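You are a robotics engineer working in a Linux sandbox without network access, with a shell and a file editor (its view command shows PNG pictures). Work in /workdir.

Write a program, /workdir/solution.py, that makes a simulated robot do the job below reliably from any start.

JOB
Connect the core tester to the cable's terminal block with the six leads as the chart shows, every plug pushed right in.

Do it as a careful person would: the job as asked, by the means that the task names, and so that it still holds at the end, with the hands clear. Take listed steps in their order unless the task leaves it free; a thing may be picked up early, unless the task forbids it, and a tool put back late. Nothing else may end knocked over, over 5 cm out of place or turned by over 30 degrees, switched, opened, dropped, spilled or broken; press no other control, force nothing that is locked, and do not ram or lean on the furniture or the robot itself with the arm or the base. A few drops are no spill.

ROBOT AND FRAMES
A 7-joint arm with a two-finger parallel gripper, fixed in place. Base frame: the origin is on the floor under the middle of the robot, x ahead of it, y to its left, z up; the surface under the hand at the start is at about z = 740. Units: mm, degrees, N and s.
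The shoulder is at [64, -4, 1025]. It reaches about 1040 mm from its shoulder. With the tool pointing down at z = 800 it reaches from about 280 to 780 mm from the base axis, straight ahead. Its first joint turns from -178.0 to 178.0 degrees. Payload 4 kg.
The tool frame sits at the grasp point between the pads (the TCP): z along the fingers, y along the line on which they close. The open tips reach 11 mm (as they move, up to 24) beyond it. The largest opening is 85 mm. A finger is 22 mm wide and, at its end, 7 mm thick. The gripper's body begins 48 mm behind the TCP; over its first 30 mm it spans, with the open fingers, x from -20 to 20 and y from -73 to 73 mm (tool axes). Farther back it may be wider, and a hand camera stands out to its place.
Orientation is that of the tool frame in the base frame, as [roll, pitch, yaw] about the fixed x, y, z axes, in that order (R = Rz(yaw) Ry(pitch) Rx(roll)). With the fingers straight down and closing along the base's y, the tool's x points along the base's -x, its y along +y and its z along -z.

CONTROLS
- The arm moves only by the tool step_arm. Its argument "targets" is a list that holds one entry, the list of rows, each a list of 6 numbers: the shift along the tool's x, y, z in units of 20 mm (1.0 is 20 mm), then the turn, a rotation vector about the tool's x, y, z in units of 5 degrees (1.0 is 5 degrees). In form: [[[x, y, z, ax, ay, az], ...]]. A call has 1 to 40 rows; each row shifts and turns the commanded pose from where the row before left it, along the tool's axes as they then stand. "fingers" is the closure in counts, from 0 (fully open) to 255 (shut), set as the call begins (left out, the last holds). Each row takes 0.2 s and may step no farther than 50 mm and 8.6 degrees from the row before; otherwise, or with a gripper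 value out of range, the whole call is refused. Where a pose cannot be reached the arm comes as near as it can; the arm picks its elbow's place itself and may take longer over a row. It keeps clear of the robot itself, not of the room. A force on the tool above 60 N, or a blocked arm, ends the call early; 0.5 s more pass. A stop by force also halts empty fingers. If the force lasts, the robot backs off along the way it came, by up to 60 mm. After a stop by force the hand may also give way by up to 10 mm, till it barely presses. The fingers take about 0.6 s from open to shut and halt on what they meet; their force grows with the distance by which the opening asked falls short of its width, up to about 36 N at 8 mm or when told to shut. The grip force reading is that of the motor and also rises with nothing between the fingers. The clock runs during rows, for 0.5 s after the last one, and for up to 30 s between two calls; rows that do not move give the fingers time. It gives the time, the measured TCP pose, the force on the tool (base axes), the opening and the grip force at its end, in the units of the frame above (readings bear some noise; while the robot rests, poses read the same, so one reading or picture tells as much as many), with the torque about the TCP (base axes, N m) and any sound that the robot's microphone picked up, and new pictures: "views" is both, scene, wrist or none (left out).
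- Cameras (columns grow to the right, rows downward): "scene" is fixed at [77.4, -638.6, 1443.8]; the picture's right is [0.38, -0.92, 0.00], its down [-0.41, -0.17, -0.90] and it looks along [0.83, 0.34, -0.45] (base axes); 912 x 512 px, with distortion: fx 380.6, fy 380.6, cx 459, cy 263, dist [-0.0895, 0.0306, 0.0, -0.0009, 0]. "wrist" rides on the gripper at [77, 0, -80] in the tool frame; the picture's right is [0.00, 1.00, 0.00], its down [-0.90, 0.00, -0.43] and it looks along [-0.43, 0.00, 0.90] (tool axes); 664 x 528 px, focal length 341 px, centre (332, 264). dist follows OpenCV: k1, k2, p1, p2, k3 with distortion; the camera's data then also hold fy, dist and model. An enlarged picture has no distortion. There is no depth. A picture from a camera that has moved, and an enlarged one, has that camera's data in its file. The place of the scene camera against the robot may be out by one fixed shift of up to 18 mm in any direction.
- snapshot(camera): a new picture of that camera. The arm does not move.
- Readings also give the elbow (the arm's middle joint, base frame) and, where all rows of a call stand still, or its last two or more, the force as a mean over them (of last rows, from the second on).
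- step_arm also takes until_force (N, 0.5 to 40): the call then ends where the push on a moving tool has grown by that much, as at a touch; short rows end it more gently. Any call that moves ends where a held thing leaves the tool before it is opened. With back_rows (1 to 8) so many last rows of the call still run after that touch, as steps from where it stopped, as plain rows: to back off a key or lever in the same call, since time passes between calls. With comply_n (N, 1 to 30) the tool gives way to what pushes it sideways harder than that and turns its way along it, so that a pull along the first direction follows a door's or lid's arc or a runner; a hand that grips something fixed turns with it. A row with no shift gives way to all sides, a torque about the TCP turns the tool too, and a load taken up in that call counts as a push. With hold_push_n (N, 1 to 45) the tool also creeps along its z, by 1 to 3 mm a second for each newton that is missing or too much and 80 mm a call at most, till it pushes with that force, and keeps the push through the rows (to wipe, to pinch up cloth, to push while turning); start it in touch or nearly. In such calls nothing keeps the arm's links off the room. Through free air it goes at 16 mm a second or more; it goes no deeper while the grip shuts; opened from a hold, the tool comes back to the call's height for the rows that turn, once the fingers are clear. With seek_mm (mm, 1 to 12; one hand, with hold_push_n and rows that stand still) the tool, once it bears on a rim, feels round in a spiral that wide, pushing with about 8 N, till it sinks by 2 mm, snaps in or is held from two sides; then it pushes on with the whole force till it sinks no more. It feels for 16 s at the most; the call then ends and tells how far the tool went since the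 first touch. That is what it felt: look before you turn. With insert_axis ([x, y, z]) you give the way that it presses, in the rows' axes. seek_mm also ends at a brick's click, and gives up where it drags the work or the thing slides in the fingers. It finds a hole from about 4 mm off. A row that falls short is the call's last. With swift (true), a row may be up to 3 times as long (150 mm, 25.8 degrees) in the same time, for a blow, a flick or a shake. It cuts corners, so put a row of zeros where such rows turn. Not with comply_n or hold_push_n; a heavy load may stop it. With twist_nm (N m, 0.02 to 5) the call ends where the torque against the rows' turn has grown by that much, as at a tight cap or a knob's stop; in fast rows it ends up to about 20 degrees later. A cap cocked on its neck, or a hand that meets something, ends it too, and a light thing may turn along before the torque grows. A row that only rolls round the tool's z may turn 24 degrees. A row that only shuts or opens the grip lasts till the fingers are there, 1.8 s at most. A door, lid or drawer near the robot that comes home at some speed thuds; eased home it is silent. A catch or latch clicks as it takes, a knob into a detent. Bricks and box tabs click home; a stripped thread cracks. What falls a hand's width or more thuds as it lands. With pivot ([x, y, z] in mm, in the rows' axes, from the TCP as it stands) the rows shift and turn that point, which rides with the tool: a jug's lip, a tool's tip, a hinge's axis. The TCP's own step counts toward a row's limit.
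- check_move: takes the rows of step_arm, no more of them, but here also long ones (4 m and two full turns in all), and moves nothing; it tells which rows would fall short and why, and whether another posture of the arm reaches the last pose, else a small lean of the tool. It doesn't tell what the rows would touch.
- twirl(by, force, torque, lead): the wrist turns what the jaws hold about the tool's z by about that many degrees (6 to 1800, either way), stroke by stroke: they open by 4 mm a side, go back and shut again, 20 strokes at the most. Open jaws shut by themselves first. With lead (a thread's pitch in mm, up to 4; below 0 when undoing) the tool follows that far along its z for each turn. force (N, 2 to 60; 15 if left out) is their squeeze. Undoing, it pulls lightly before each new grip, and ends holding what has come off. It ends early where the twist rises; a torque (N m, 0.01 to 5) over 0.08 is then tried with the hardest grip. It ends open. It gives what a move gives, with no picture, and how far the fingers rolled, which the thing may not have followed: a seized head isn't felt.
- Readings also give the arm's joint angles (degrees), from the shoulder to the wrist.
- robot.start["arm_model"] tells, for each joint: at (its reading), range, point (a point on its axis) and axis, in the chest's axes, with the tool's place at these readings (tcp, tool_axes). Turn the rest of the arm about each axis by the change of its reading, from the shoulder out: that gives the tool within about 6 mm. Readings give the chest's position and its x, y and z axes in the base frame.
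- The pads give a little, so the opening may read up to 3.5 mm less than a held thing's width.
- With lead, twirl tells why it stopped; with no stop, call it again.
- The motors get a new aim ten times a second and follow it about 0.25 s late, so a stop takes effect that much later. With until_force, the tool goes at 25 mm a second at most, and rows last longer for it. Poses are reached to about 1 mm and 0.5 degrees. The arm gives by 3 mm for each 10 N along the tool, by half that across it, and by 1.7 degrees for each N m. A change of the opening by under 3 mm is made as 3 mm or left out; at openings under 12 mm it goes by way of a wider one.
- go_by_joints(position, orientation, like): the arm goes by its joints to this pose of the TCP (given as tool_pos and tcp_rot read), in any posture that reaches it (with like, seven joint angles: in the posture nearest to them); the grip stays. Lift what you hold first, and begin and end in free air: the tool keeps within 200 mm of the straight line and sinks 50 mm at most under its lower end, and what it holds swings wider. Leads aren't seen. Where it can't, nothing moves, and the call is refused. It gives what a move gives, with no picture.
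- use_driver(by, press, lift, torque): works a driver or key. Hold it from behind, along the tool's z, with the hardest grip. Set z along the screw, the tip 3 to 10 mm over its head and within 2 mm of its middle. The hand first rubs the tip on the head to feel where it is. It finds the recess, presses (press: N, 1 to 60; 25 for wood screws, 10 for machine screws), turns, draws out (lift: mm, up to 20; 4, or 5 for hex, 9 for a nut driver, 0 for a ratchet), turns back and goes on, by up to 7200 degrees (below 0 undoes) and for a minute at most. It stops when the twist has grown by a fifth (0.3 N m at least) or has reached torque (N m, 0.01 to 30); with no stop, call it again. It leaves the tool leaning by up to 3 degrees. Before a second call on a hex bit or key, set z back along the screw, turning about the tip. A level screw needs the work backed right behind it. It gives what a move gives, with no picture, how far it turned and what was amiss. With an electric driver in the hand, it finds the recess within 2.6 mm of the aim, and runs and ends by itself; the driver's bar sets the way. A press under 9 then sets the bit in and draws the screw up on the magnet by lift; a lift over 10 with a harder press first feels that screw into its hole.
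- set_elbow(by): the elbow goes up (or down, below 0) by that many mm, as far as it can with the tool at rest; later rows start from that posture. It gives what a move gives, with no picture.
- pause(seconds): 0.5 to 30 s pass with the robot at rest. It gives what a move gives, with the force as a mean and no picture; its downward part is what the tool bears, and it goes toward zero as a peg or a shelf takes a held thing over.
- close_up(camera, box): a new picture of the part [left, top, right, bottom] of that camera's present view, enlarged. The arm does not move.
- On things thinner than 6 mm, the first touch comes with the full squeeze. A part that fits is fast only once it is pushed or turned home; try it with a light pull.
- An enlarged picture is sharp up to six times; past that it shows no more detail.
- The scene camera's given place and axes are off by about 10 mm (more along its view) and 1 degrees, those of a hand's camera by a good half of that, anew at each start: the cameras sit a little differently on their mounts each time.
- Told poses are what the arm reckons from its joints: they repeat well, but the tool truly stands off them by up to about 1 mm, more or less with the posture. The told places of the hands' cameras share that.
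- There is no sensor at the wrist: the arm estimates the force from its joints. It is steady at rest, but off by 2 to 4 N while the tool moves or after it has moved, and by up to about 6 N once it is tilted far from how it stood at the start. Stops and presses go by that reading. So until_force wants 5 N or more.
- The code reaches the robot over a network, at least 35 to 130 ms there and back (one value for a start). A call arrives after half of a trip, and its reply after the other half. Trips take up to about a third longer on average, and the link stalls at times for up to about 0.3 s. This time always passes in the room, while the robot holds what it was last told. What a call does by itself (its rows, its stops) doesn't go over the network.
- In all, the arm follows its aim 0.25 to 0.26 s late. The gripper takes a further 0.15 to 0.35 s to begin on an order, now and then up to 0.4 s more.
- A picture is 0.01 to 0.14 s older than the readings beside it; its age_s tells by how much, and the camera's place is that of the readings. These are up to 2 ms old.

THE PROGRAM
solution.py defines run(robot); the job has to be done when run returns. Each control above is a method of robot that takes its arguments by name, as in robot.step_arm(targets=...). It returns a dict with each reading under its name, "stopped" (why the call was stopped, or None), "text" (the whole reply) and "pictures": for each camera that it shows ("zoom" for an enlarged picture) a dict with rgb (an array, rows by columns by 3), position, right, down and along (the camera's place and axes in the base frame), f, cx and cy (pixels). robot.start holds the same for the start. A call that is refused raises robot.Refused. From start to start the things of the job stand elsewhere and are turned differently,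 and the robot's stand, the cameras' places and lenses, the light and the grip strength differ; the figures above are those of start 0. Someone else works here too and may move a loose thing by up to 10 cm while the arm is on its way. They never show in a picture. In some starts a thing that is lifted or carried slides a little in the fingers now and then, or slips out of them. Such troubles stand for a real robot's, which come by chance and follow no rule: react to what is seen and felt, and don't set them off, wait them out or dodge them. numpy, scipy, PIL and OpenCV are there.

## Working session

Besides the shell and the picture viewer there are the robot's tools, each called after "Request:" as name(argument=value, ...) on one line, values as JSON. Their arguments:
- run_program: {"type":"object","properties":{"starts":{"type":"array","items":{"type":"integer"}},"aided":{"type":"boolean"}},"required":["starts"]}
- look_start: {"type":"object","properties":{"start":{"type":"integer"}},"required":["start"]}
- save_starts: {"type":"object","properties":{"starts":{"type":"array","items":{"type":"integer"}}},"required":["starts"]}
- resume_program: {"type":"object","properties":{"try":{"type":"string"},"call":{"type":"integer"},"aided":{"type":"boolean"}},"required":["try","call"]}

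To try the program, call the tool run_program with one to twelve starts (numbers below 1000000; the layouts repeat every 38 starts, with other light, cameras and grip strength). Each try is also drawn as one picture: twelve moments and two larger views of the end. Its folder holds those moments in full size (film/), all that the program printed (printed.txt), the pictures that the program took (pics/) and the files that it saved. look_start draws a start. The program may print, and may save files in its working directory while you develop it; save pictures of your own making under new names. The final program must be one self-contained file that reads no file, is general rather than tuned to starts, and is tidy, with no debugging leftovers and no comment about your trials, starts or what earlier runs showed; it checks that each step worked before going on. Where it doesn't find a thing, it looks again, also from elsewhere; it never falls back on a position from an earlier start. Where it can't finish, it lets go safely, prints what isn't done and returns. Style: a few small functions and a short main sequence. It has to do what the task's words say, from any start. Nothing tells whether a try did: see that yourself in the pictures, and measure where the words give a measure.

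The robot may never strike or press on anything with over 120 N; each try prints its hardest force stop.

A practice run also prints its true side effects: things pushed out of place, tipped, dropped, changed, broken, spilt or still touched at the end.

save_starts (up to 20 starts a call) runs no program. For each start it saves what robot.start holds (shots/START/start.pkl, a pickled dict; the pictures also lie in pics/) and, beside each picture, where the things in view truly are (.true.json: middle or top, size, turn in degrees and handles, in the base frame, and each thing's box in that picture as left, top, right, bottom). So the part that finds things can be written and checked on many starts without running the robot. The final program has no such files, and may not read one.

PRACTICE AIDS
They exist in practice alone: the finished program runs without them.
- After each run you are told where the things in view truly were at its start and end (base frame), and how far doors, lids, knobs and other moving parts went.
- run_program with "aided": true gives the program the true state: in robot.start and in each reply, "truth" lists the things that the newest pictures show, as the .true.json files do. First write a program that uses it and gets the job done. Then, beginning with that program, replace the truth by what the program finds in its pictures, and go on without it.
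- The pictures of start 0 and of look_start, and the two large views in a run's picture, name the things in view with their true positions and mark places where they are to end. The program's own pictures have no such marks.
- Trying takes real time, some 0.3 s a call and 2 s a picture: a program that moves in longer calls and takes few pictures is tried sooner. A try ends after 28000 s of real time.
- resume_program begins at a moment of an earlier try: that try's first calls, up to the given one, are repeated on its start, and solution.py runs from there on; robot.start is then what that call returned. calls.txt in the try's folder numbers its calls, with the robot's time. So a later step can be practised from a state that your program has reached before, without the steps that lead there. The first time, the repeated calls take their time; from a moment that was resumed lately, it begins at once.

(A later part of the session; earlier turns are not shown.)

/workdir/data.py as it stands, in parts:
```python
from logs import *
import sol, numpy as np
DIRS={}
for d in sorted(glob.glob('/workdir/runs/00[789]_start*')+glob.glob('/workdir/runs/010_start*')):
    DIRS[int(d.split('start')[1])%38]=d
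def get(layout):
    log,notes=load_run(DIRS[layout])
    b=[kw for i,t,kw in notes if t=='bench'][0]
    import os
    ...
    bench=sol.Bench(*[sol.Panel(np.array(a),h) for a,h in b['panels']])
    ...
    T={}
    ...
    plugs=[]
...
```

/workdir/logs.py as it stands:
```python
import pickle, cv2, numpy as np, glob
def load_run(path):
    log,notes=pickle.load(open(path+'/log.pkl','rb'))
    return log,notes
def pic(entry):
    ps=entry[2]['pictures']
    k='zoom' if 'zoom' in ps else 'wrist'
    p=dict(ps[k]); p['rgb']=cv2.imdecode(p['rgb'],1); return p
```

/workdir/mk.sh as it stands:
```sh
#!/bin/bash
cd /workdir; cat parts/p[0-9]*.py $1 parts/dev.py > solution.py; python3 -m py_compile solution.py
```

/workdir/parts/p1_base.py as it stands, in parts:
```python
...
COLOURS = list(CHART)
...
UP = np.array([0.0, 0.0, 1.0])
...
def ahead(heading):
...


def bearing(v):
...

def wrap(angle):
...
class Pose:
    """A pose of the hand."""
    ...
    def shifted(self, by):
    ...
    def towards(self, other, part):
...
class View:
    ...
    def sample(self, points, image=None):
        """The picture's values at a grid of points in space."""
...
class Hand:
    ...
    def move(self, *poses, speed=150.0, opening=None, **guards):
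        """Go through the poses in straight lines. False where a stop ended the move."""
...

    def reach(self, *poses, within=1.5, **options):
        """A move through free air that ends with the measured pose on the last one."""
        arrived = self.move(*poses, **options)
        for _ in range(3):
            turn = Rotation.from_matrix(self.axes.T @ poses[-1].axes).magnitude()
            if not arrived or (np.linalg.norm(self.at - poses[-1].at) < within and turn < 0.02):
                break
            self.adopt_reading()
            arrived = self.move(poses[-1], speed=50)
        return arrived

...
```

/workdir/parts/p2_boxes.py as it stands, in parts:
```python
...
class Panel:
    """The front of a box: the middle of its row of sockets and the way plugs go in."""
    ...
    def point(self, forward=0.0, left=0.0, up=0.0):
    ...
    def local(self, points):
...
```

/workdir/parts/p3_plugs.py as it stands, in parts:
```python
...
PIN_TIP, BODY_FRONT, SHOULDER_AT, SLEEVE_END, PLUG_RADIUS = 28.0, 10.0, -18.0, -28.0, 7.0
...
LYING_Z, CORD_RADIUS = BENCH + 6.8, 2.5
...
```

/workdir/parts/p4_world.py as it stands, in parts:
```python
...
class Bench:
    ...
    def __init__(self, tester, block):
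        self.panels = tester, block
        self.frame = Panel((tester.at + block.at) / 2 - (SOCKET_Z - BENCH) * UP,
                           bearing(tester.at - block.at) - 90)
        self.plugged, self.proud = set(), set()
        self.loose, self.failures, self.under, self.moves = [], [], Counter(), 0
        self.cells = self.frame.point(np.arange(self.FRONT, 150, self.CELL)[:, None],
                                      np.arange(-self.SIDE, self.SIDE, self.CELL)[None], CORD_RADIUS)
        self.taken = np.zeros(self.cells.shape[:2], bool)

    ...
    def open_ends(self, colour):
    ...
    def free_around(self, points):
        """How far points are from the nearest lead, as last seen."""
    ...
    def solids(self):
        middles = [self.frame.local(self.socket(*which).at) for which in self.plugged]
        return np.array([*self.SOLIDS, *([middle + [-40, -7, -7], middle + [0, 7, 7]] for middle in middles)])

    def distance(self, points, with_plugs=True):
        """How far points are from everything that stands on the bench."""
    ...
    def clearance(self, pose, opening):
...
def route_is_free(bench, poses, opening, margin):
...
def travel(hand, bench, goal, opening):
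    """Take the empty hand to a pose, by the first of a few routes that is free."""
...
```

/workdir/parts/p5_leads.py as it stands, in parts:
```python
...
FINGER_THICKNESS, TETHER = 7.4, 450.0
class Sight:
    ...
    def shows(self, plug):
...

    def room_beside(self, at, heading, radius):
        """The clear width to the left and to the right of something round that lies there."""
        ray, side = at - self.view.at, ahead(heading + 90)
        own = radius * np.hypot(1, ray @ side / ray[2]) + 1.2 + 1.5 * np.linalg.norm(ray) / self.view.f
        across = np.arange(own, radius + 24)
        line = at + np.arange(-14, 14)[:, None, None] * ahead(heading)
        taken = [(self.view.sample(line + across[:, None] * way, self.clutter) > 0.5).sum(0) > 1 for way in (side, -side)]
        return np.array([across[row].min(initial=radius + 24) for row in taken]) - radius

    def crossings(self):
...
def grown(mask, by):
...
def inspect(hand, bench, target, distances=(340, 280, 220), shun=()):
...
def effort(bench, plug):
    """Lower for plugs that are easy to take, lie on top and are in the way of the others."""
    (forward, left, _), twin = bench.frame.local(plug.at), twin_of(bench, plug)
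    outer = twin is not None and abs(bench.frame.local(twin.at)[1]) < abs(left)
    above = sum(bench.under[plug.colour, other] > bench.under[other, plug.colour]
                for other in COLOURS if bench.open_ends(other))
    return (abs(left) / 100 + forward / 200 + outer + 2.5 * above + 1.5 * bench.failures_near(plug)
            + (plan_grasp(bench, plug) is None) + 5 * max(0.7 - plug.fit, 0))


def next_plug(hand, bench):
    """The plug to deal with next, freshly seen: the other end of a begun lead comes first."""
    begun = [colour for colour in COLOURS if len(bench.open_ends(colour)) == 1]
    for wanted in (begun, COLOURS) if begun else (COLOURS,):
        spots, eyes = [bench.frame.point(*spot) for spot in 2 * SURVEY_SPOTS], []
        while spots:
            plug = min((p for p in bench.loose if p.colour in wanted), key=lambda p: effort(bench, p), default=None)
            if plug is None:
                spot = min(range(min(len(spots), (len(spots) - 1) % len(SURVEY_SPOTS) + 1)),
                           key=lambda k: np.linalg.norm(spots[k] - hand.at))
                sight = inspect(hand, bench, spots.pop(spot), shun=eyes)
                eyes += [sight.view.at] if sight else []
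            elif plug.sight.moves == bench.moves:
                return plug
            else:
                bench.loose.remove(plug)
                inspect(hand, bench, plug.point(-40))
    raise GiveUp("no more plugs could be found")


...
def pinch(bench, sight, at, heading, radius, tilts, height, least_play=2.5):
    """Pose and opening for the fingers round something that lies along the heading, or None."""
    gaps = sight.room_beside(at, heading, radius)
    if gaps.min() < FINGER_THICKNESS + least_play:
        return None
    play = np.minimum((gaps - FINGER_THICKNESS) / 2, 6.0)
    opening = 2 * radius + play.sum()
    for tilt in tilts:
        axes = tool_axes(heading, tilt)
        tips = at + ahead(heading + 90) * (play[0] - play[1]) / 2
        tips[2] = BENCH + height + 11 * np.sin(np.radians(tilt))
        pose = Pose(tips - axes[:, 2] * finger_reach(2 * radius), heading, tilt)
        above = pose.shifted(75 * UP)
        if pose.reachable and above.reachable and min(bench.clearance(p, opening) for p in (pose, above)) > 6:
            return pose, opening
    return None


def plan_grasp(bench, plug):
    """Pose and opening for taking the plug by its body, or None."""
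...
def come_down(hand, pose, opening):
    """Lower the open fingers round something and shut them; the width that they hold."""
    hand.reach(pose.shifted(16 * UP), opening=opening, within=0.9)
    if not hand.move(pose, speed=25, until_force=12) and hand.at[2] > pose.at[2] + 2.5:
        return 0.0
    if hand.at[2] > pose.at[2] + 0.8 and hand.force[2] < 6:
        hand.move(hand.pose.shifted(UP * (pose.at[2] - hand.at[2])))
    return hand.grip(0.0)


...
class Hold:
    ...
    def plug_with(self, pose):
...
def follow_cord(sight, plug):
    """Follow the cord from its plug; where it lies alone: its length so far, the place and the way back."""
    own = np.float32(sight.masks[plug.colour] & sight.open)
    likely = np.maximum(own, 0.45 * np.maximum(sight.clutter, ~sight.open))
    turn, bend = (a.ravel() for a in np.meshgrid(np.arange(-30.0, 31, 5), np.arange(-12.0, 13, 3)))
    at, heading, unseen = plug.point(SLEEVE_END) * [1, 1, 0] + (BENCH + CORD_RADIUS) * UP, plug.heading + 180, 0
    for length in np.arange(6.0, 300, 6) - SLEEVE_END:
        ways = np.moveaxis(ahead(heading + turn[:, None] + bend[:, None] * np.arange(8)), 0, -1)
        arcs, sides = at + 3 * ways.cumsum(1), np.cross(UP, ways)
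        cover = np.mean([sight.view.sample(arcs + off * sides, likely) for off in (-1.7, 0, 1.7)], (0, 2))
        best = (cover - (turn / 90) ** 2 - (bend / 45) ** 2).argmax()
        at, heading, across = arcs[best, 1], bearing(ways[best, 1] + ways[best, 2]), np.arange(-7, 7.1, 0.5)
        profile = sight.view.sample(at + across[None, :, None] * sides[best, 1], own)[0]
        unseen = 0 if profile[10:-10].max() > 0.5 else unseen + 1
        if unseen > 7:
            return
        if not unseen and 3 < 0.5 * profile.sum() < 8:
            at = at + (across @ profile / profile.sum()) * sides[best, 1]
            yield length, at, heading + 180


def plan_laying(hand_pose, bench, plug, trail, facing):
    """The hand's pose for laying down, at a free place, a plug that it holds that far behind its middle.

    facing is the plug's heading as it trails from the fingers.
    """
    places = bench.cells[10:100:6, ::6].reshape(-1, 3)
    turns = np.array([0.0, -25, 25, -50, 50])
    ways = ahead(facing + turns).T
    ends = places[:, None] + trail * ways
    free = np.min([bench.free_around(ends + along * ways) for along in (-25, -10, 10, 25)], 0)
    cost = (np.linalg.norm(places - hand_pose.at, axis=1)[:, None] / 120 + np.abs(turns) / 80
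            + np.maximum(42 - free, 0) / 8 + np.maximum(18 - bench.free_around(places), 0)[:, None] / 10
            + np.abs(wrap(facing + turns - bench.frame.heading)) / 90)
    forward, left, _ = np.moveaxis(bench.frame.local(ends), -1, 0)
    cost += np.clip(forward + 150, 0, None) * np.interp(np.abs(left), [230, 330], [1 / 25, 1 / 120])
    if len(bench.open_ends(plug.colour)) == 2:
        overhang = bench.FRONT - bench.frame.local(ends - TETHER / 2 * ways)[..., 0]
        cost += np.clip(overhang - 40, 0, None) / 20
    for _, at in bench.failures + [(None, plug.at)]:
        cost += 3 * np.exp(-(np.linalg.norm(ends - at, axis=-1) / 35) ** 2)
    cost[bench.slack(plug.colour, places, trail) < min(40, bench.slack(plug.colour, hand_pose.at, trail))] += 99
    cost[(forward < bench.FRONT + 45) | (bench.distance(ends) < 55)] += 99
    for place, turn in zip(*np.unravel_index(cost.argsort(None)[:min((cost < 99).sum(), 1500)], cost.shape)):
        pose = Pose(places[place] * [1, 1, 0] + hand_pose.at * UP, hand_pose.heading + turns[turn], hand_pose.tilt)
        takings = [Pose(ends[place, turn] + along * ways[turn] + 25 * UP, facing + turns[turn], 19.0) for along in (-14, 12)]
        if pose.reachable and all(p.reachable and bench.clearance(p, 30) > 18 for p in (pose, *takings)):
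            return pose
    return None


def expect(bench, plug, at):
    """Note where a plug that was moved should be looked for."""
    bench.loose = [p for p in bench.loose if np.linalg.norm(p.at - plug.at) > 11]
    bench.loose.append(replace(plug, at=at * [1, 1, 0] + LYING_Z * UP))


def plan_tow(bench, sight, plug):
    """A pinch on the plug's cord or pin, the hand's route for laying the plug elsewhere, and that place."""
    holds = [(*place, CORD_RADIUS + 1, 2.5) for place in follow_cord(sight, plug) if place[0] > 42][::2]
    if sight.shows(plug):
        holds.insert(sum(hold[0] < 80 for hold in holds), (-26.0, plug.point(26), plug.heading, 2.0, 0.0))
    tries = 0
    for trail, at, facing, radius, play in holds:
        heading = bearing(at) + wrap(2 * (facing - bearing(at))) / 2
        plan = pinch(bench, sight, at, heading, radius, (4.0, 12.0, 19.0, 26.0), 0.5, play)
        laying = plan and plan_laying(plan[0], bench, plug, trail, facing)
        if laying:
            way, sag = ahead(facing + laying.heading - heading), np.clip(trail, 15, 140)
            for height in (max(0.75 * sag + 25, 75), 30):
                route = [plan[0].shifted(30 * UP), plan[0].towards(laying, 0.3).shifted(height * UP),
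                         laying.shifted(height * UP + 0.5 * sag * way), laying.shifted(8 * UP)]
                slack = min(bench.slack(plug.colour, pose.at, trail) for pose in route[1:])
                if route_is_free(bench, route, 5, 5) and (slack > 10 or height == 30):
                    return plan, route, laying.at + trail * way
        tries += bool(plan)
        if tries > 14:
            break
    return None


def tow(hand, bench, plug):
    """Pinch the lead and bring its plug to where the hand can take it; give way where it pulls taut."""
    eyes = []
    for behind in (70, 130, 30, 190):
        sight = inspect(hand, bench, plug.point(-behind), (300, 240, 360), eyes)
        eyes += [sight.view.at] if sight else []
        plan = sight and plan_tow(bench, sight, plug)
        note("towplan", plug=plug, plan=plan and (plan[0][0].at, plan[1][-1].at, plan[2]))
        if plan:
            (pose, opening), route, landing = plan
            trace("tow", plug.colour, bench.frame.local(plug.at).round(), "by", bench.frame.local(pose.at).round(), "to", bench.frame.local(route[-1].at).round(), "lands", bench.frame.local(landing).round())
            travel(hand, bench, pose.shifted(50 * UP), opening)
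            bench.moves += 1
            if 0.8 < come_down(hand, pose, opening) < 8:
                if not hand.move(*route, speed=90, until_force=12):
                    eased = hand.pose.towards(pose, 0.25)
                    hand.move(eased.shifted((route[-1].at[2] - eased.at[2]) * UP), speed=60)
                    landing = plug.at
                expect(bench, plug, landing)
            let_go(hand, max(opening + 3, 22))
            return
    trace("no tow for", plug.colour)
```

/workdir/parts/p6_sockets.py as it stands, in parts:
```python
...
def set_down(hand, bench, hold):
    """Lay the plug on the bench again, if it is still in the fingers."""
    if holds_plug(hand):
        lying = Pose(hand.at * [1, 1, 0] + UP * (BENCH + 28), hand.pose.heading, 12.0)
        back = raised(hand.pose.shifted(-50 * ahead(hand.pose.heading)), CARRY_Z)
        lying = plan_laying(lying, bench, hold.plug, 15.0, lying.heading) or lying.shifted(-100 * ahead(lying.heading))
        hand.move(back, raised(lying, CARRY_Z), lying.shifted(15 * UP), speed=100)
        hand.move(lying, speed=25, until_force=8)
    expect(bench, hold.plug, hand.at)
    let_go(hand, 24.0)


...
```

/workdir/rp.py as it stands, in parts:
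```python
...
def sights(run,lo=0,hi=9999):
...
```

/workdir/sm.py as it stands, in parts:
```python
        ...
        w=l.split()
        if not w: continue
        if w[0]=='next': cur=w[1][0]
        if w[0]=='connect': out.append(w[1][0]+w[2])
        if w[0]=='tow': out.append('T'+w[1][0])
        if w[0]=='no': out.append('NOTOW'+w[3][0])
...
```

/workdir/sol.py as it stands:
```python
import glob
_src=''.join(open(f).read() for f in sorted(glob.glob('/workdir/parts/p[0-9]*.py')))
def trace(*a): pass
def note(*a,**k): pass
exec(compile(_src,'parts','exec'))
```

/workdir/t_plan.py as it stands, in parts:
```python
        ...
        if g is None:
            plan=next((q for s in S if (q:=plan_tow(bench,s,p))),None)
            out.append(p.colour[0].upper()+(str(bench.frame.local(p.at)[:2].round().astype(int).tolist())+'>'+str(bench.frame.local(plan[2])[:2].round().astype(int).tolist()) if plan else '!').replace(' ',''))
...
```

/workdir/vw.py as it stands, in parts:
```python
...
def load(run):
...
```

View /workdir/tmp/m.png

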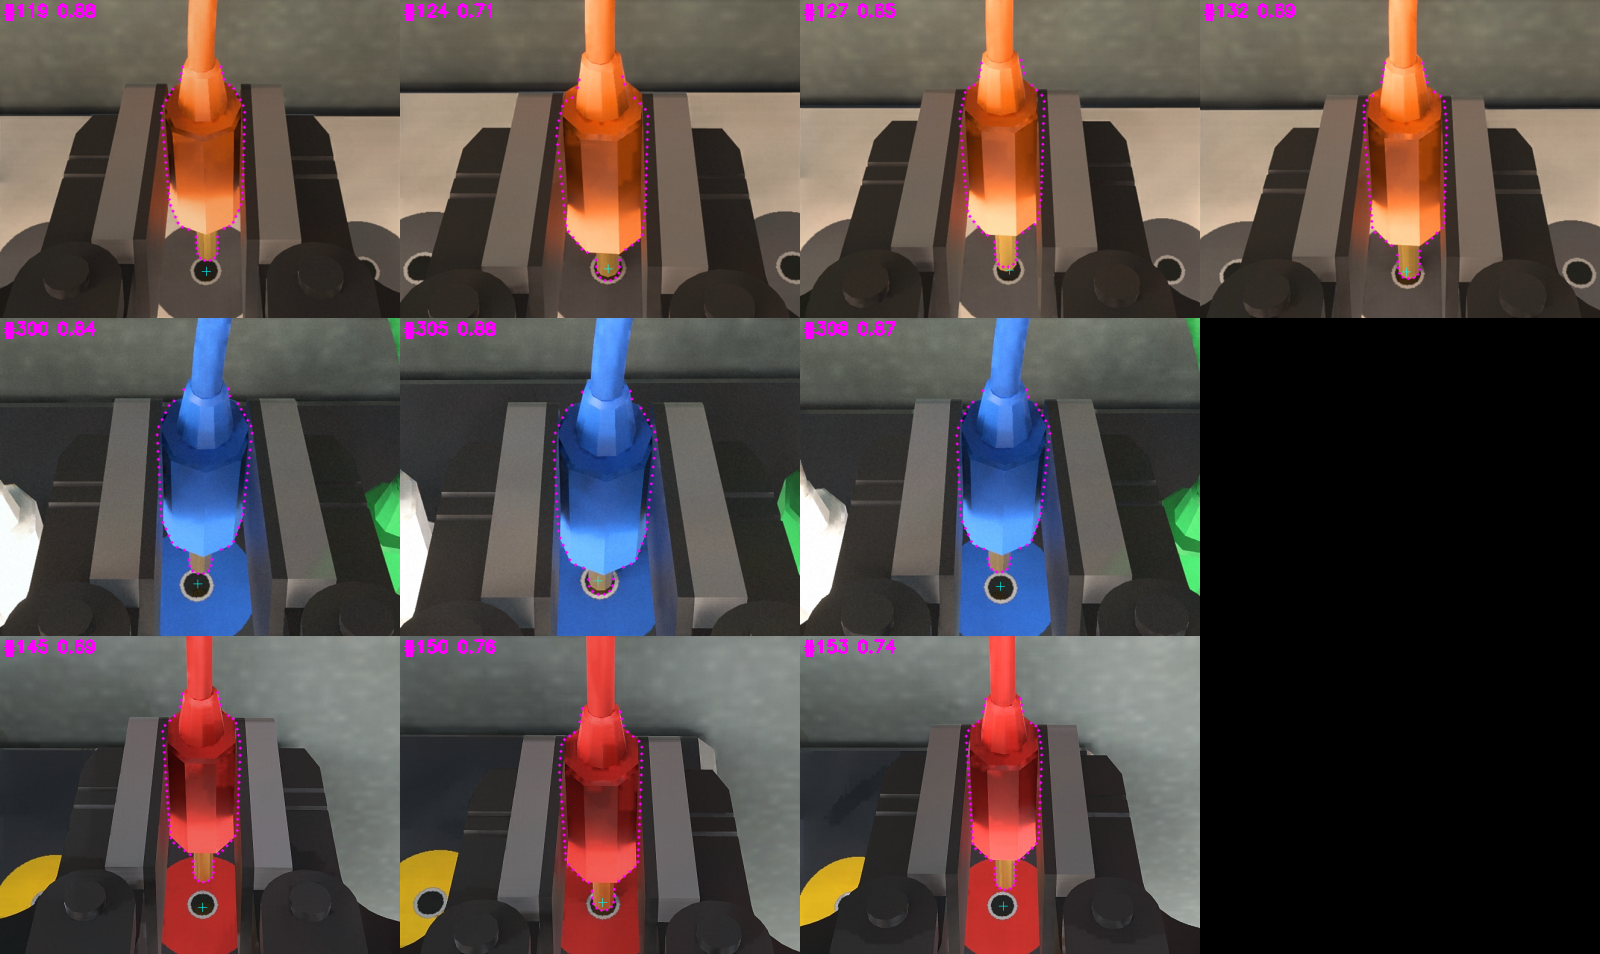

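```bash
cd /workdir && python3 - <<'E'
def sub(f,a,b):
    s=open(f).read(); assert s.count(a)==1,(f,a,s.count(a)); open(f,'w').write(s.replace(a,b))
B,W,L,S,M=['parts/p%s.py'%n for n in ('1_base','4_world','5_leads','6_sockets','7_main')]
sub(B,'''    def reach(self, *poses, within=1.5, **options):
        """A move through free air that ends with the measured pose on the last one."""
        arrived = self.move(*poses, **options)
''','''    def reach(self, *poses, within=1.5, speed=150.0, **options):
        """A move through free air that ends with the measured pose on the last one."""
        arrived = self.move(*poses, speed=speed, **options)
''')
sub(B,'''            arrived = self.move(poses[-1], speed=50)
''','''            arrived = self.move(poses[-1], speed=50, **options)
''')
sub(W,'''[middle + [-40, -7, -7], middle + [0, 7, 7]]''','''[middle + [-55, -7, -7], middle + [0, 7, 7]]''')
sub(W,'''        self.loose, self.failures, self.under, self.moves = [], [], Counter(), 0
''','''        self.loose, self.failures, self.moves = [], [], 0
        self.under, self.tries = Counter(), Counter()
''')
sub(L,'''    hand.reach(pose.shifted(16 * UP), opening=opening, within=0.9)
    if not hand.move''','''    if not hand.reach(pose.shifted(16 * UP), opening=opening, within=0.9, until_force=12):
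        return 0.0
    if not hand.move''')
sub(L,'''        above = pose.shifted(75 * UP)
        if pose.reachable and above.reachable and min(bench.clearance(p, opening) for p in (pose, above)) > 6:
''','''        if all(p.reachable and bench.clearance(p, opening) > 6 for p in (pose.shifted(z * UP) for z in (0, 25, 50, 75))):
''')
sub(L,'''travel(hand, bench, pose.shifted(50 * UP), opening)''','''travel(hand, bench, pose.shifted(75 * UP), opening)''')
sub(L,'''if 0.8 < come_down(hand, pose, opening) < 8:''','''if come_down(hand, pose, opening) > 0.8:''')
sub(L,'''    def room_beside(self, at, heading, radius):
        """The clear width to the left and to the right of something round that lies there."""
        ray, side = at - self.view.at, ahead(heading + 90)
        own = radius * np.hypot(1, ray @ side / ray[2]) + 1.2 + 1.5 * np.linalg.norm(ray) / self.view.f
        across = np.arange(own, radius + 24)
        line = at + np.arange(-14, 14)[:, None, None] * ahead(heading)
        taken = [(self.view.sample(line + across[:, None] * way, self.clutter) > 0.5).sum(0) > 1 for way in (side, -side)]
        return np.array([across[row].min(initial=radius + 24) for row in taken]) - radius
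''','''    def taken(self, at, heading, lefts):
        """For each of these distances to the left of a place, whether a finger would meet a lead there."""
        grid = Panel(at, heading).point(np.arange(-14, 14)[:, None], lefts[None])
        return (self.view.sample(grid, self.clutter) > 0.5).sum(0) > 1

    def room_beside(self, at, heading, radius):
        """The clear width to the left and to the right of something round that lies there."""
        ray, side = at - self.view.at, ahead(heading + 90)
        own = min(radius, PLUG_RADIUS) * (np.hypot(1, ray @ side / ray[2]) - 1) + 1.5 * np.linalg.norm(ray) / self.view.f
        gaps = np.arange(own + 1.2, 24)
        return np.array([gaps[self.taken(at, heading, way * (radius + gaps))].min(initial=24) for way in (1, -1)])

    def bundle(self, at, heading):
        """The middle and the half width of the cords that lie there too close for a finger to go between."""
        lefts = np.arange(-45.0, 46)
        near = grown(self.taken(at, heading, lefts)[None], 6)
        labels = cv2.connectedComponents(near)[1][0]
        span = lefts[labels == labels[45]]
        return at + span.mean() * ahead(heading + 90), max(np.ptp(span) / 2 - 5.5, CORD_RADIUS)
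''')
sub(L,'''    """Follow the cord from its plug; where it lies alone: its length so far, the place and the way back."""''',
'''    """Follow the cord from its plug; wherever it shows: its length so far, the place and the way back."""''')
sub(L,'''        if not unseen and 3 < 0.5 * profile.sum() < 8:
            at = at + (across @ profile / profile.sum()) * sides[best, 1]
            yield length, at, heading + 180
''','''        if not unseen:
            if 3 < 0.5 * profile.sum() < 8:
                at = at + (across @ profile / profile.sum()) * sides[best, 1]
            yield length, at, heading + 180
''')
s=open(L).read(); a=s.index('def plan_tow'); b=s.index('def tow(')
s=s[:a]+'''def tow_holds(sight, plug, bundles):
    """Where a lead may be pinched: how far behind the plug, the place, its direction, half width and play."""
    cord = [place for place in follow_cord(sight, plug) if place[0] > 42][::2]
    if bundles:
        holds = [(trail, *sight.bundle(at, facing), facing) for trail, at, facing in cord]
        return [(trail, at, facing, half, 1.0) for trail, at, half, facing in holds if half < 18]
    holds = [(*place, CORD_RADIUS + 1, 2.5) for place in cord]
    if sight.shows(plug):
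        holds.insert(sum(hold[0] < 80 for hold in holds), (-26.0, plug.point(26), plug.heading, 2.0, 0.0))
    return holds


def plan_tow(bench, sight, plug, bundles):
    """A pinch on the plug's cord or pin, the hand's route for laying the plug elsewhere, and that place."""
    for trail, at, facing, radius, play in tow_holds(sight, plug, bundles):
        heading = bearing(at) + wrap(2 * (facing - bearing(at))) / 2
        plan = pinch(bench, sight, at, heading, radius, (4.0, 12.0, 19.0, 26.0), 0.5, play)
        laying = plan and plan_laying(plan[0], bench, plug, trail, facing)
        if laying:
            way, sag = ahead(facing + laying.heading - heading), np.clip(trail, 15, 140)
            for height in (max(0.75 * sag + 25, 75), 30):
                route = [plan[0].shifted(30 * UP), plan[0].towards(laying, 0.3).shifted(height * UP),
                         laying.shifted(height * UP + 0.5 * sag * way), laying.shifted(8 * UP)]
                slack = min(bench.slack(plug.colour, pose.at, trail) for pose in route[1:])
                if route_is_free(bench, route, 5, 5) and (slack > 10 or height == 30):
                    return plan, route, laying.at + trail * way
    return None


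'''+s[b:]
open(L,'w').write(s)
sub(L,'''    for behind in (70, 130, 30, 190):
''','''    for behind, bundles in ((70, False), (130, False), (30, False), (190, False), (60, True), (110, True)):
''')
sub(L,'''plan = sight and plan_tow(bench, sight, plug)''','''plan = sight and plan_tow(bench, sight, plug, bundles)''')
sub(L,'''        sight = inspect(hand, bench, plug.point(-behind), (300, 240, 360), eyes)
''','''        sight = inspect(hand, bench, plug.point(-behind), (300, 240, 360), () if bundles else eyes)
''')
sub(L,'''"lands", bench.frame.local(landing).round())''','''"lands", bench.frame.local(landing).round(), "BUNDLE" * bundles)''')
sub(L,'''    """The plug to deal with next, freshly seen: the other end of a begun lead comes first."""
    begun = [colour for colour in COLOURS if len(bench.open_ends(colour)) == 1]
''','''    """The plug to deal with next, freshly seen: the other end of a begun lead first, unless it is stuck."""
    begun = [colour for colour in COLOURS if len(bench.open_ends(colour)) == 1 and bench.tries[colour] < 3]
''')
sub(L,'''            + (plan_grasp(bench, plug) is None) + 5 * max(0.7 - plug.fit, 0))''',
'''            + 2 * max(bench.tries[plug.colour] - 2, 0) + (plan_grasp(bench, plug) is None) + 5 * max(0.7 - plug.fit, 0))''')
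sub(M,'''                return
            continue
        bench.failures.append((plug.colour, plug.at))
''','''                return
            bench.tries.clear()
            continue
        bench.failures.append((plug.colour, plug.at))
        bench.tries[plug.colour] += 1
''')
E
sed -i 's/plan_tow(bench,s,p)/plan_tow(bench,s,p,False)/' t_plan.py
sed -i "s/if w\[0\]=='tow': out.append('T'+w\[1\]\[0\])/if w[0]=='tow': out.append(('B' if 'BUNDLE' in l else 'T')+w[1][0])/" sm.py
./mk.sh; cat > t_x.py <<'E'
from rp import *
import time
for i,s,bench in sights('015_start25',363,400):
    for p in bench.loose:
        if p.sight is s:
            out=[]
            for b in (False,True):
                t=time.time(); q=plan_tow(bench,s,p,b)
                out.append((q and (bench.frame.local(q[0][0].at)[:2].round().tolist(),round(q[0][1]),bench.frame.local(q[2])[:2].round().tolist()),round(time.time()-t,1)))
            print(i,p.colour,bench.frame.local(p.at)[:2].round(),out)
E
python3 t_x.py | cut -c1-170
```

```text
363 white [ -34. -213.] [(None, 0.0), (None, 0.0)]
363 green [ -46. -249.] [(([-183.0, -68.0], 17, [-223.0, 236.0]), 0.0), (([-110.0, -130.0], 41, [-153.0, -247.0]), 0.0)]
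363 green [ -31. -235.] [(([-187.0, -64.0], 15, [-193.0, 231.0]), 0.0), (([-88.0, -186.0], 27, [-150.0, -244.0]), 0.0)]
365 white [ -34. -213.] [(None, 0.0), (([-104.0, -147.0], 46, [-162.0, -214.0]), 0.0)]
365 green [ -46. -249.] [(([-188.0, -60.0], 15, [-196.0, 246.0]), 0.0), (None, 0.0)]
365 green [ -31. -236.] [(([-186.0, -64.0], 16, [-189.0, 231.0]), 0.0), (([-88.0, -186.0], 28, [-150.0, -243.0]), 0.0)]
367 green [ -47. -248.] [(([-186.0, -63.0], 15, [-175.0, 230.0]), 0.0), (([-89.0, -177.0], 28, [-151.0, -244.0]), 0.0)]
367 green [ -31. -235.] [(([-184.0, -66.0], 16, [-205.0, 231.0]), 0.0), (([-84.0, -182.0], 30, [-156.0, -233.0]), 0.0)]
367 white [ -34. -213.] [(None, 0.0), (None, 0.0)]
369 green [ -30. -235.] [(None, 0.0), (([-101.0, -150.0], 44, [-156.0, -225.0]), 0.0)]
369 white [ -32. -213.] [(None, 0.0), (([-112.0, -129.0], 40, [-148.0, -230.0]), 0.0)]
369 green [ -45. -248.] [(None, 0.0), (([-107.0, -137.0], 43, [-150.0, -232.0]), 0.0)]
384 green [ -48. -249.] [(None, 0.0), (([-175.0, -62.0], 32, [-234.0, 229.0]), 0.0)]
384 white [ -28. -219.] [(None, 0.0), (([-105.0, -154.0], 25, [-160.0, -236.0]), 0.0)]
384 green [ -31. -240.] [(None, 0.0), (([-104.0, -138.0], 47, [-160.0, -232.0]), 0.0)]
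386 white [ -28. -219.] [(None, 0.0), (None, 0.0)]
386 green [ -47. -249.] [(None, 0.0), (([-174.0, -61.0], 33, [-201.0, 231.0]), 0.0)]
386 green [ -31. -240.] [(None, 0.0), (([-87.0, -178.0], 27, [-147.0, -256.0]), 0.0)]
388 white [ -28. -219.] [(None, 0.0), (([-95.0, -165.0], 33, [-161.0, -211.0]), 0.0)]
388 green [ -48. -249.] [(None, 0.0), (([-85.0, -174.0], 30, [-157.0, -248.0]), 0.0)]
388 green [ -31. -240.] [(None, 0.0), (([-97.0, -160.0], 28, [-151.0, -233.0]), 0.0)]
390 green [ -46. -249.] [(None, 0.0), (None, 0.0)]
390 white [ -26. -219.] [(None, 0.0), (([-112.0, -118.0], 46, [-156.0, -233.0]), 0.0)]
390 green [ -30. -240.] [(None, 0.0), (([-86.0, -178.0], 28, [-146.0, -256.0]), 0.0)]
394 white [ -28. -219.] [(None, 0.0), (([-109.0, -125.0], 42, [-152.0, -240.0]), 0.0)]
394 green [ -47. -249.] [(None, 0.0), (([-99.0, -161.0], 26, [-156.0, -237.0]), 0.0)]
394 green [ -31. -241.] [(None, 0.0), (([-88.0, -178.0], 27, [-147.0, -257.0]), 0.0)]
396 green [ -31. -240.] [(None, 0.0), (([-96.0, -159.0], 28, [-156.0, -237.0]), 0.0)]
396 white [ -28. -219.] [(None, 0.0), (([-95.0, -164.0], 30, [-160.0, -217.0]), 0.0)]
396 green [ -48. -249.] [(None, 0.0), (([-85.0, -174.0], 29, [-154.0, -246.0]), 0.0)]
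398 green [ -46. -249.] [(None, 0.0), (None, 0.0)]
398 green [ -30. -240.] [(None, 0.0), (([-86.0, -178.0], 28, [-161.0, -241.0]), 0.0)]
398 white [ -26. -219.] [(None, 0.0), (([-95.0, -166.0], 27, [-149.0, -221.0]), 0.0)]
```

```bash
cd /workdir && python3 - <<'E'
def sub(f,a,b):
    s=open(f).read(); assert s.count(a)==1,(f,a,s.count(a)); open(f,'w').write(s.replace(a,b))
B,W,L,S,M=['parts/p%s.py'%n for n in ('1_base','4_world','5_leads','6_sockets','7_main')]
s=open(L).read(); a=s.index('def plan_laying'); b=s.index('def expect(')
s=s[:a]+'''def plan_laying(held, bench, plug):
    """A pose that brings the plug, which trails from the hand's pose, to a free place, and that place; or None."""
    places, turns = bench.cells[10:100:6, ::6].reshape(-1, 3), np.array([0.0, -25, 25, -50, 50])
    trail, headings = np.hypot(*(plug.at - held.at)[:2]), plug.heading + turns
    ways, ends = ahead(headings).T, places[:, None] + trail * ahead(bearing(plug.at - held.at) + turns).T
    free = np.min([bench.free_around(ends + along * ways) for along in (-25, -10, 10, 25)], 0)
    cost = (np.linalg.norm(places - held.at, axis=1)[:, None] / 120 + np.abs(turns) / 80
            + np.maximum(42 - free, 0) / 8 + np.maximum(18 - bench.free_around(places), 0)[:, None] / 10
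            + np.abs(wrap(headings - bench.frame.heading)) / 90)
    forward, left, _ = np.moveaxis(bench.frame.local(ends), -1, 0)
    cost += np.clip(forward + 150, 0, None) * np.interp(np.abs(left), [230, 330], [1 / 25, 1 / 120])
    if len(bench.open_ends(plug.colour)) == 2:
        overhang = bench.FRONT - bench.frame.local(ends - TETHER / 2 * ways)[..., 0]
        cost += np.clip(overhang - 40, 0, None) / 20
    for _, at in bench.failures + [(None, plug.at)]:
        cost += 3 * np.exp(-(np.linalg.norm(ends - at, axis=-1) / 35) ** 2)
    cost[bench.slack(plug.colour, places, trail) < min(40, bench.slack(plug.colour, held.at, trail))] += 99
    cost[(forward < bench.FRONT + 45) | (bench.distance(ends) < 55)] += 99
    for place, turn in zip(*np.unravel_index(cost.argsort(None)[:min((cost < 99).sum(), 1500)], cost.shape)):
        pose = Pose(places[place] * [1, 1, 0] + held.at * UP, held.heading + turns[turn], held.tilt)
        takings = [Pose(ends[place, turn] + along * ways[turn] + 25 * UP, headings[turn], 19.0) for along in (-14, 12)]
        if pose.reachable and all(p.reachable and bench.clearance(p, 30) > 18 for p in (pose, *takings)):
            return pose, ends[place, turn]
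    return None


'''+s[b:]
a=s.index('def tow_holds'); b=s.index('def tow(')
s=s[:a]+'''def tow_holds(sight, plug, bundles):
    """Where a lead may be pinched, best first: the place, its half width, the least play and its direction."""
    cord = [place for place in follow_cord(sight, plug) if place[0] > 42][::2]
    if bundles:
        holds = [(*sight.bundle(at, facing), 1.0, facing) for _, at, facing in cord]
        return [hold for hold in holds if hold[1] < 18]
    holds = [(at, CORD_RADIUS + 1, 2.5, facing) for _, at, facing in cord]
    if sight.shows(plug):
        holds.insert(sum(place[0] < 80 for place in cord), (plug.point(PIN_TIP - 2), 2.0, 0.0, plug.heading))
    return holds


def plan_tow(bench, sight, plug, bundles):
    """A pinch on the plug's cord or pin, the hand's route for laying the plug elsewhere, and that place."""
    for at, radius, play, facing in tow_holds(sight, plug, bundles):
        heading = bearing(at) + wrap(2 * (facing - bearing(at))) / 2
        plan = pinch(bench, sight, at, heading, radius, (4.0, 12.0, 19.0, 26.0), 0.5, play)
        laying = plan and plan_laying(plan[0], bench, plug)
        if laying:
            start, (end, landing) = plan[0], laying
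            chord = (landing - end.at) * [1, 1, 0]
            trail = np.linalg.norm(chord)
            for height in (np.clip(0.75 * trail + 25, 75, 130), 30):
                route = [start.shifted(30 * UP), start.towards(end, 0.3).shifted(height * UP),
                         end.shifted(height * UP + min(0.5, 70 / trail) * chord), end.shifted(8 * UP)]
                slack = min(bench.slack(plug.colour, pose.at, trail) for pose in route[1:])
                if route_is_free(bench, route, 5, 5) and (slack > 10 or height == 30):
                    return plan, route, landing
    return None


'''+s[b:]
open(L,'w').write(s)
sub(S,'''        lying = plan_laying(lying, bench, hold.plug, 15.0, lying.heading) or lying.shifted(-100 * ahead(lying.heading))
''','''        laying = plan_laying(lying, bench, hold.plug_with(lying))
        lying = laying[0] if laying else lying.shifted(-100 * ahead(lying.heading))
''')
E
./mk.sh; python3 t_x.py | cut -c1-170 | head -8; python3 t_plan.py | cut -c1-230
cat > mkres.py <<'E'
# build a solution that resumes with the bench state of a logged run
from vw import *
run,call=sys.argv[1],int(sys.argv[2])
log,notes,bench,mount=load(run)
pl=[n for n in notes if n[1]=='sight' and n[0]<=call][-1][2]['plugged']
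open('parts/x_res.py','w').write(f'''
def find_panels(hand):
    hand.mount=np.array({mount.tolist()}); hand.opening=hand.width
    return [Panel(np.array(a),h) for a,h in {[(p.at.tolist(),float(p.heading)) for p in bench.panels]}]
_wire=wire_up
def wire_up(hand,bench):
    bench.plugged={pl!r}
    _wire(hand,bench)
''')
E
python3 mkres.py 015_start25 386; ./mk.sh parts/x_res.py; sed -n 384,390p runs/015_start25/calls.txt | cut -c1-100
```

```text
363 white [ -34. -213.] [(None, 0.0), (None, 0.0)]
363 green [ -46. -249.] [(([-183.0, -68.0], 17, [-162.0, -292.0]), 0.0), (([-110.0, -130.0], 41, [-161.0, -250.0]), 0.0)]
363 green [ -31. -235.] [(([-187.0, -64.0], 15, [-157.0, -291.0]), 0.0), (([-88.0, -186.0], 27, [-153.0, -240.0]), 0.0)]
365 white [ -34. -213.] [(None, 0.0), (([-104.0, -147.0], 46, [-156.0, -212.0]), 0.0)]
365 green [ -46. -249.] [(([-188.0, -60.0], 15, [-161.0, -301.0]), 0.0), (None, 0.0)]
365 green [ -31. -236.] [(([-186.0, -64.0], 16, [-157.0, -291.0]), 0.0), (([-88.0, -186.0], 28, [-153.0, -240.0]), 0.0)]
367 green [ -47. -248.] [(([-186.0, -63.0], 15, [-162.0, -297.0]), 0.0), (([-89.0, -177.0], 28, [-152.0, -247.0]), 0.0)]
367 green [ -31. -235.] [(([-184.0, -66.0], 16, [-158.0, -288.0]), 0.0), (([-84.0, -182.0], 30, [-157.0, -228.0]), 0.0)]
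0 13 g w g O[-83,253]>[-157,248] Y[92,-267]>[-150,-115] O[-76,271]>[-159,243] y R[86,337]>[-152,241] W[-13,-306]>[-119,-471] B[5,418]>[-149,142] Y! R[90,375]>[-157,219] B[9,455]>[-118,163] 0.3
1 12 o g o r g b r Y[89,-318]>[-148,-399] b w Y[110,-350]>[-140,-405] w 0.1
2 12 o o g w g b R[71,253]>[-115,350] w y b R[72,291]>[-124,349] y 0.1
3 12 o r W[16,-242]>[-85,-345] o g b W[4,-280]>[-135,-323] r b y G[-63,-236]>[-127,-328] y 0.1
4 12 g o w g o r B[-31,403]>[-117,497] W[-112,-354]>[-119,-462] b y R[79,414]>[-127,492] y 0.1
5 12 g o g b O[-107,269]>[-174,351] Y[-37,-421]>[-124,-524] y b w R[116,277]>[-129,373] r w 0.1
6 12 g o g o r W[46,-248]>[-115,-363] b y r W[51,-286]>[-69,-349] B[71,393]>[-143,264] y 0.1
7 7 g g w O! Y[106,-315]>[-132,-513] w y 0.1
8 12 g o g o Y[124,-275]>[-133,-339] W[22,-382]>[-145,-382] R[108,370]>[-149,368] w B[10,446]>[-125,375] Y[111,-310]>[-132,-339] b R[127,403]>[-149,381] 0.2
9 12 o G[-143,-191]>[-160,-129] o w G[-143,-214]>[-177,-142] y y W[-17,-373]>[-136,-508] r b r b 0.1
10 12 g o o r w y G[-86,-288]>[-155,-189] b w r y B[22,484]>[-137,454] 0.1
11 12 r g o r b y G[-115,-241]>[-154,-349] W[66,-280]>[-134,-350] w b O[5,306]>[-125,455] y 0.1
12 12 g g y b O[68,279]>[-112,459] o W[-2,-371]>[-139,-366] y b R[-78,273]>[-148,192] W[10,-407]>[-99,-357] R[-78,311]>[-115,450] 0.1
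13 12 g o g o r w w y R[74,389]>[-79,320] b y B[-82,450]>[-156,498] 0.1
34 12 g o g o W[97,-249]>[-74,-369] y B! W[104,-287]>[-115,-376] y B! R[82,377]>[-107,374] R[93,413]>[-56,367] 0.2
384 535.2 s snapshot
385 536.9 s step_arm
386 536.9 s snapshot
387 538.8 s step_arm
388 538.9 s snapshot
389 542.3 s step_arm
390 542.4 s snapshot
```

```bash
cd /workdir; ls; ls runs | tail -30; wc -l solution.py parts/*.py; cat mk.sh fin.sh; cat parts/x_res.py | head -40
```

```text
__pycache__
base.py
calib0.py
data.py
fin.sh
ins.py
logs.py
meas.py
mk.sh
mkres.py
mos.py
old
parts
pics
rp.py
runs
shots
sm.py
sol.py
solution.py
start0
t1.py
t2.py
t3.py
t_cal.py
t_cal2.py
t_cal3.py
t_cal4.py
t_cal5.py
t_cal6.py
t_col.py
t_comp.py
t_comp2.py
t_cord.py
t_cross.py
t_cross2.py
t_det.py
t_det2.py
t_held.py
t_held2.py
t_held3.py
t_held4.py
t_held5.py
t_held6.py
t_hole.py
t_plan.py
t_plan0.py
t_seam.py
t_seam2.py
t_tr.py
t_x.py
tmp
tools_m.py
vw.py
013_start2
013_start3
013_start5
013_start6
013_start8
013_start9
014_start1
014_start14
014_start15
014_start16
014_start17
014_start18
014_start34
014_start4
014_start5
014_start7
014_start8
014_start9
015_start19
015_start20
015_start21
015_start22
015_start23
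015_start24
015_start25
015_start26
015_start27
015_start28
015_start29
015_start30
  1356 solution.py
    31 parts/dev.py
   234 parts/p1_base.py
   193 parts/p2_boxes.py
   148 parts/p3_plugs.py
   151 parts/p4_world.py
   336 parts/p5_leads.py
   207 parts/p6_sockets.py
    48 parts/p7_main.py
    22 parts/x_data.py
     8 parts/x_res.py
     9 parts/x_tour.py
  2743 total
#!/bin/bash
cd /workdir; cat parts/p[0-9]*.py $1 parts/dev.py > solution.py; python3 -m py_compile solution.py
#!/bin/bash
cd /workdir
cat parts/p[0-9]*.py | grep -vE '^\s*(trace\(|note\(|hand\.look\(\); note)' > solution.py
python3 -c "import ast;ast.parse(open('solution.py').read())" && wc -l solution.py && ! grep -nE 'trace\(|note\(' solution.py

def find_panels(hand):
    hand.mount=np.array([1.4520853017794555, -4.85997100773764, -6.378916162666822, -0.29120483701488625, 0.11018118718696476, -0.5853692417284944]); hand.opening=hand.width
    return [Panel(np.array(a),h) for a,h in [([352.32803600316015, 509.4765302084254, 785.0], 45.01516800158027), ([512.1288851764048, 350.25028868306805, 785.0], 44.957684335739806)]]
_wire=wire_up
def wire_up(hand,bench):
    bench.plugged={('blue', 0), ('yellow', 1), ('red', 1), ('yellow', 0), ('orange', 1), ('orange', 0), ('blue', 1), ('red', 0), ('white', 1)}
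    _wire(hand,bench)
```

Request:
resume_program(try="015_start25", call=385, aided=true)

```text
start 25: the program ran to its end; ended at 916 s after 226 calls; force stops 0; side effects: none; picture: runs/016_start25/film.png
truly, at the start (base frame, mm): red lead middle [9.0, 515.0, 743.0]; red plug middle [112.0, 620.0, 747.0], turned -52.0 degrees; red plug middle [135.0, 590.0, 747.0], turned -52.0 degrees; yellow lead middle [574.0, 18.0, 744.0]; yellow plug middle [702.0, 88.0, 747.0], turned -68.0 degrees; yellow plug middle [715.0, 59.0, 747.0], turned -62.0 degrees; green lead middle [652.0, 141.0, 743.0]; green plug middle [670.0, 286.0, 747.0], turned -14.0 degrees; green plug middle [710.0, 279.0, 747.0], turned -15.0 degrees; blue lead middle [-58.0, 599.0, 743.0]; blue plug middle [55.0, 692.0, 747.0], turned -58.0 degrees; blue plug middle [76.0, 660.0, 747.0], turned -58.0 degrees; white lead middle [595.0, 77.0, 744.0]; white plug middle [667.0, 206.0, 747.0], turned -39.0 degrees; white plug middle [697.0, 182.0, 747.0], turned -37.0 degrees; orange lead middle [148.0, 446.0, 743.0]
truly, at the end (base frame, mm): red lead middle [303.0, 396.0, 758.0]; red plug middle [469.0, 380.0, 785.0], turned -45.0 degrees; red plug middle [286.0, 562.0, 785.0], turned -45.0 degrees; yellow lead middle [334.0, 372.0, 767.0]; yellow plug middle [446.0, 403.0, 785.0], turned -45.0 degrees; yellow plug middle [309.0, 539.0, 785.0], turned -45.0 degrees; green lead middle [353.0, 333.0, 768.0]; green plug middle [539.0, 310.0, 785.0], turned 135.0 degrees; green plug middle [332.0, 516.0, 785.0], turned 135.0 degrees; blue lead middle [353.0, 331.0, 759.0]; blue plug middle [516.0, 333.0, 785.0], turned -45.0 degrees; blue plug middle [356.0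, 493.0, 785.0], turned -45.0 degrees; white lead middle [380.0, 299.0, 762.0]; white plug middle [379.0, 469.0, 785.0], turned -45.0 degrees; white plug middle [562.0, 286.0, 785.0], turned -45.0 degrees; orange lead middle [353.0, 312.0, 756.0]
real 702
```

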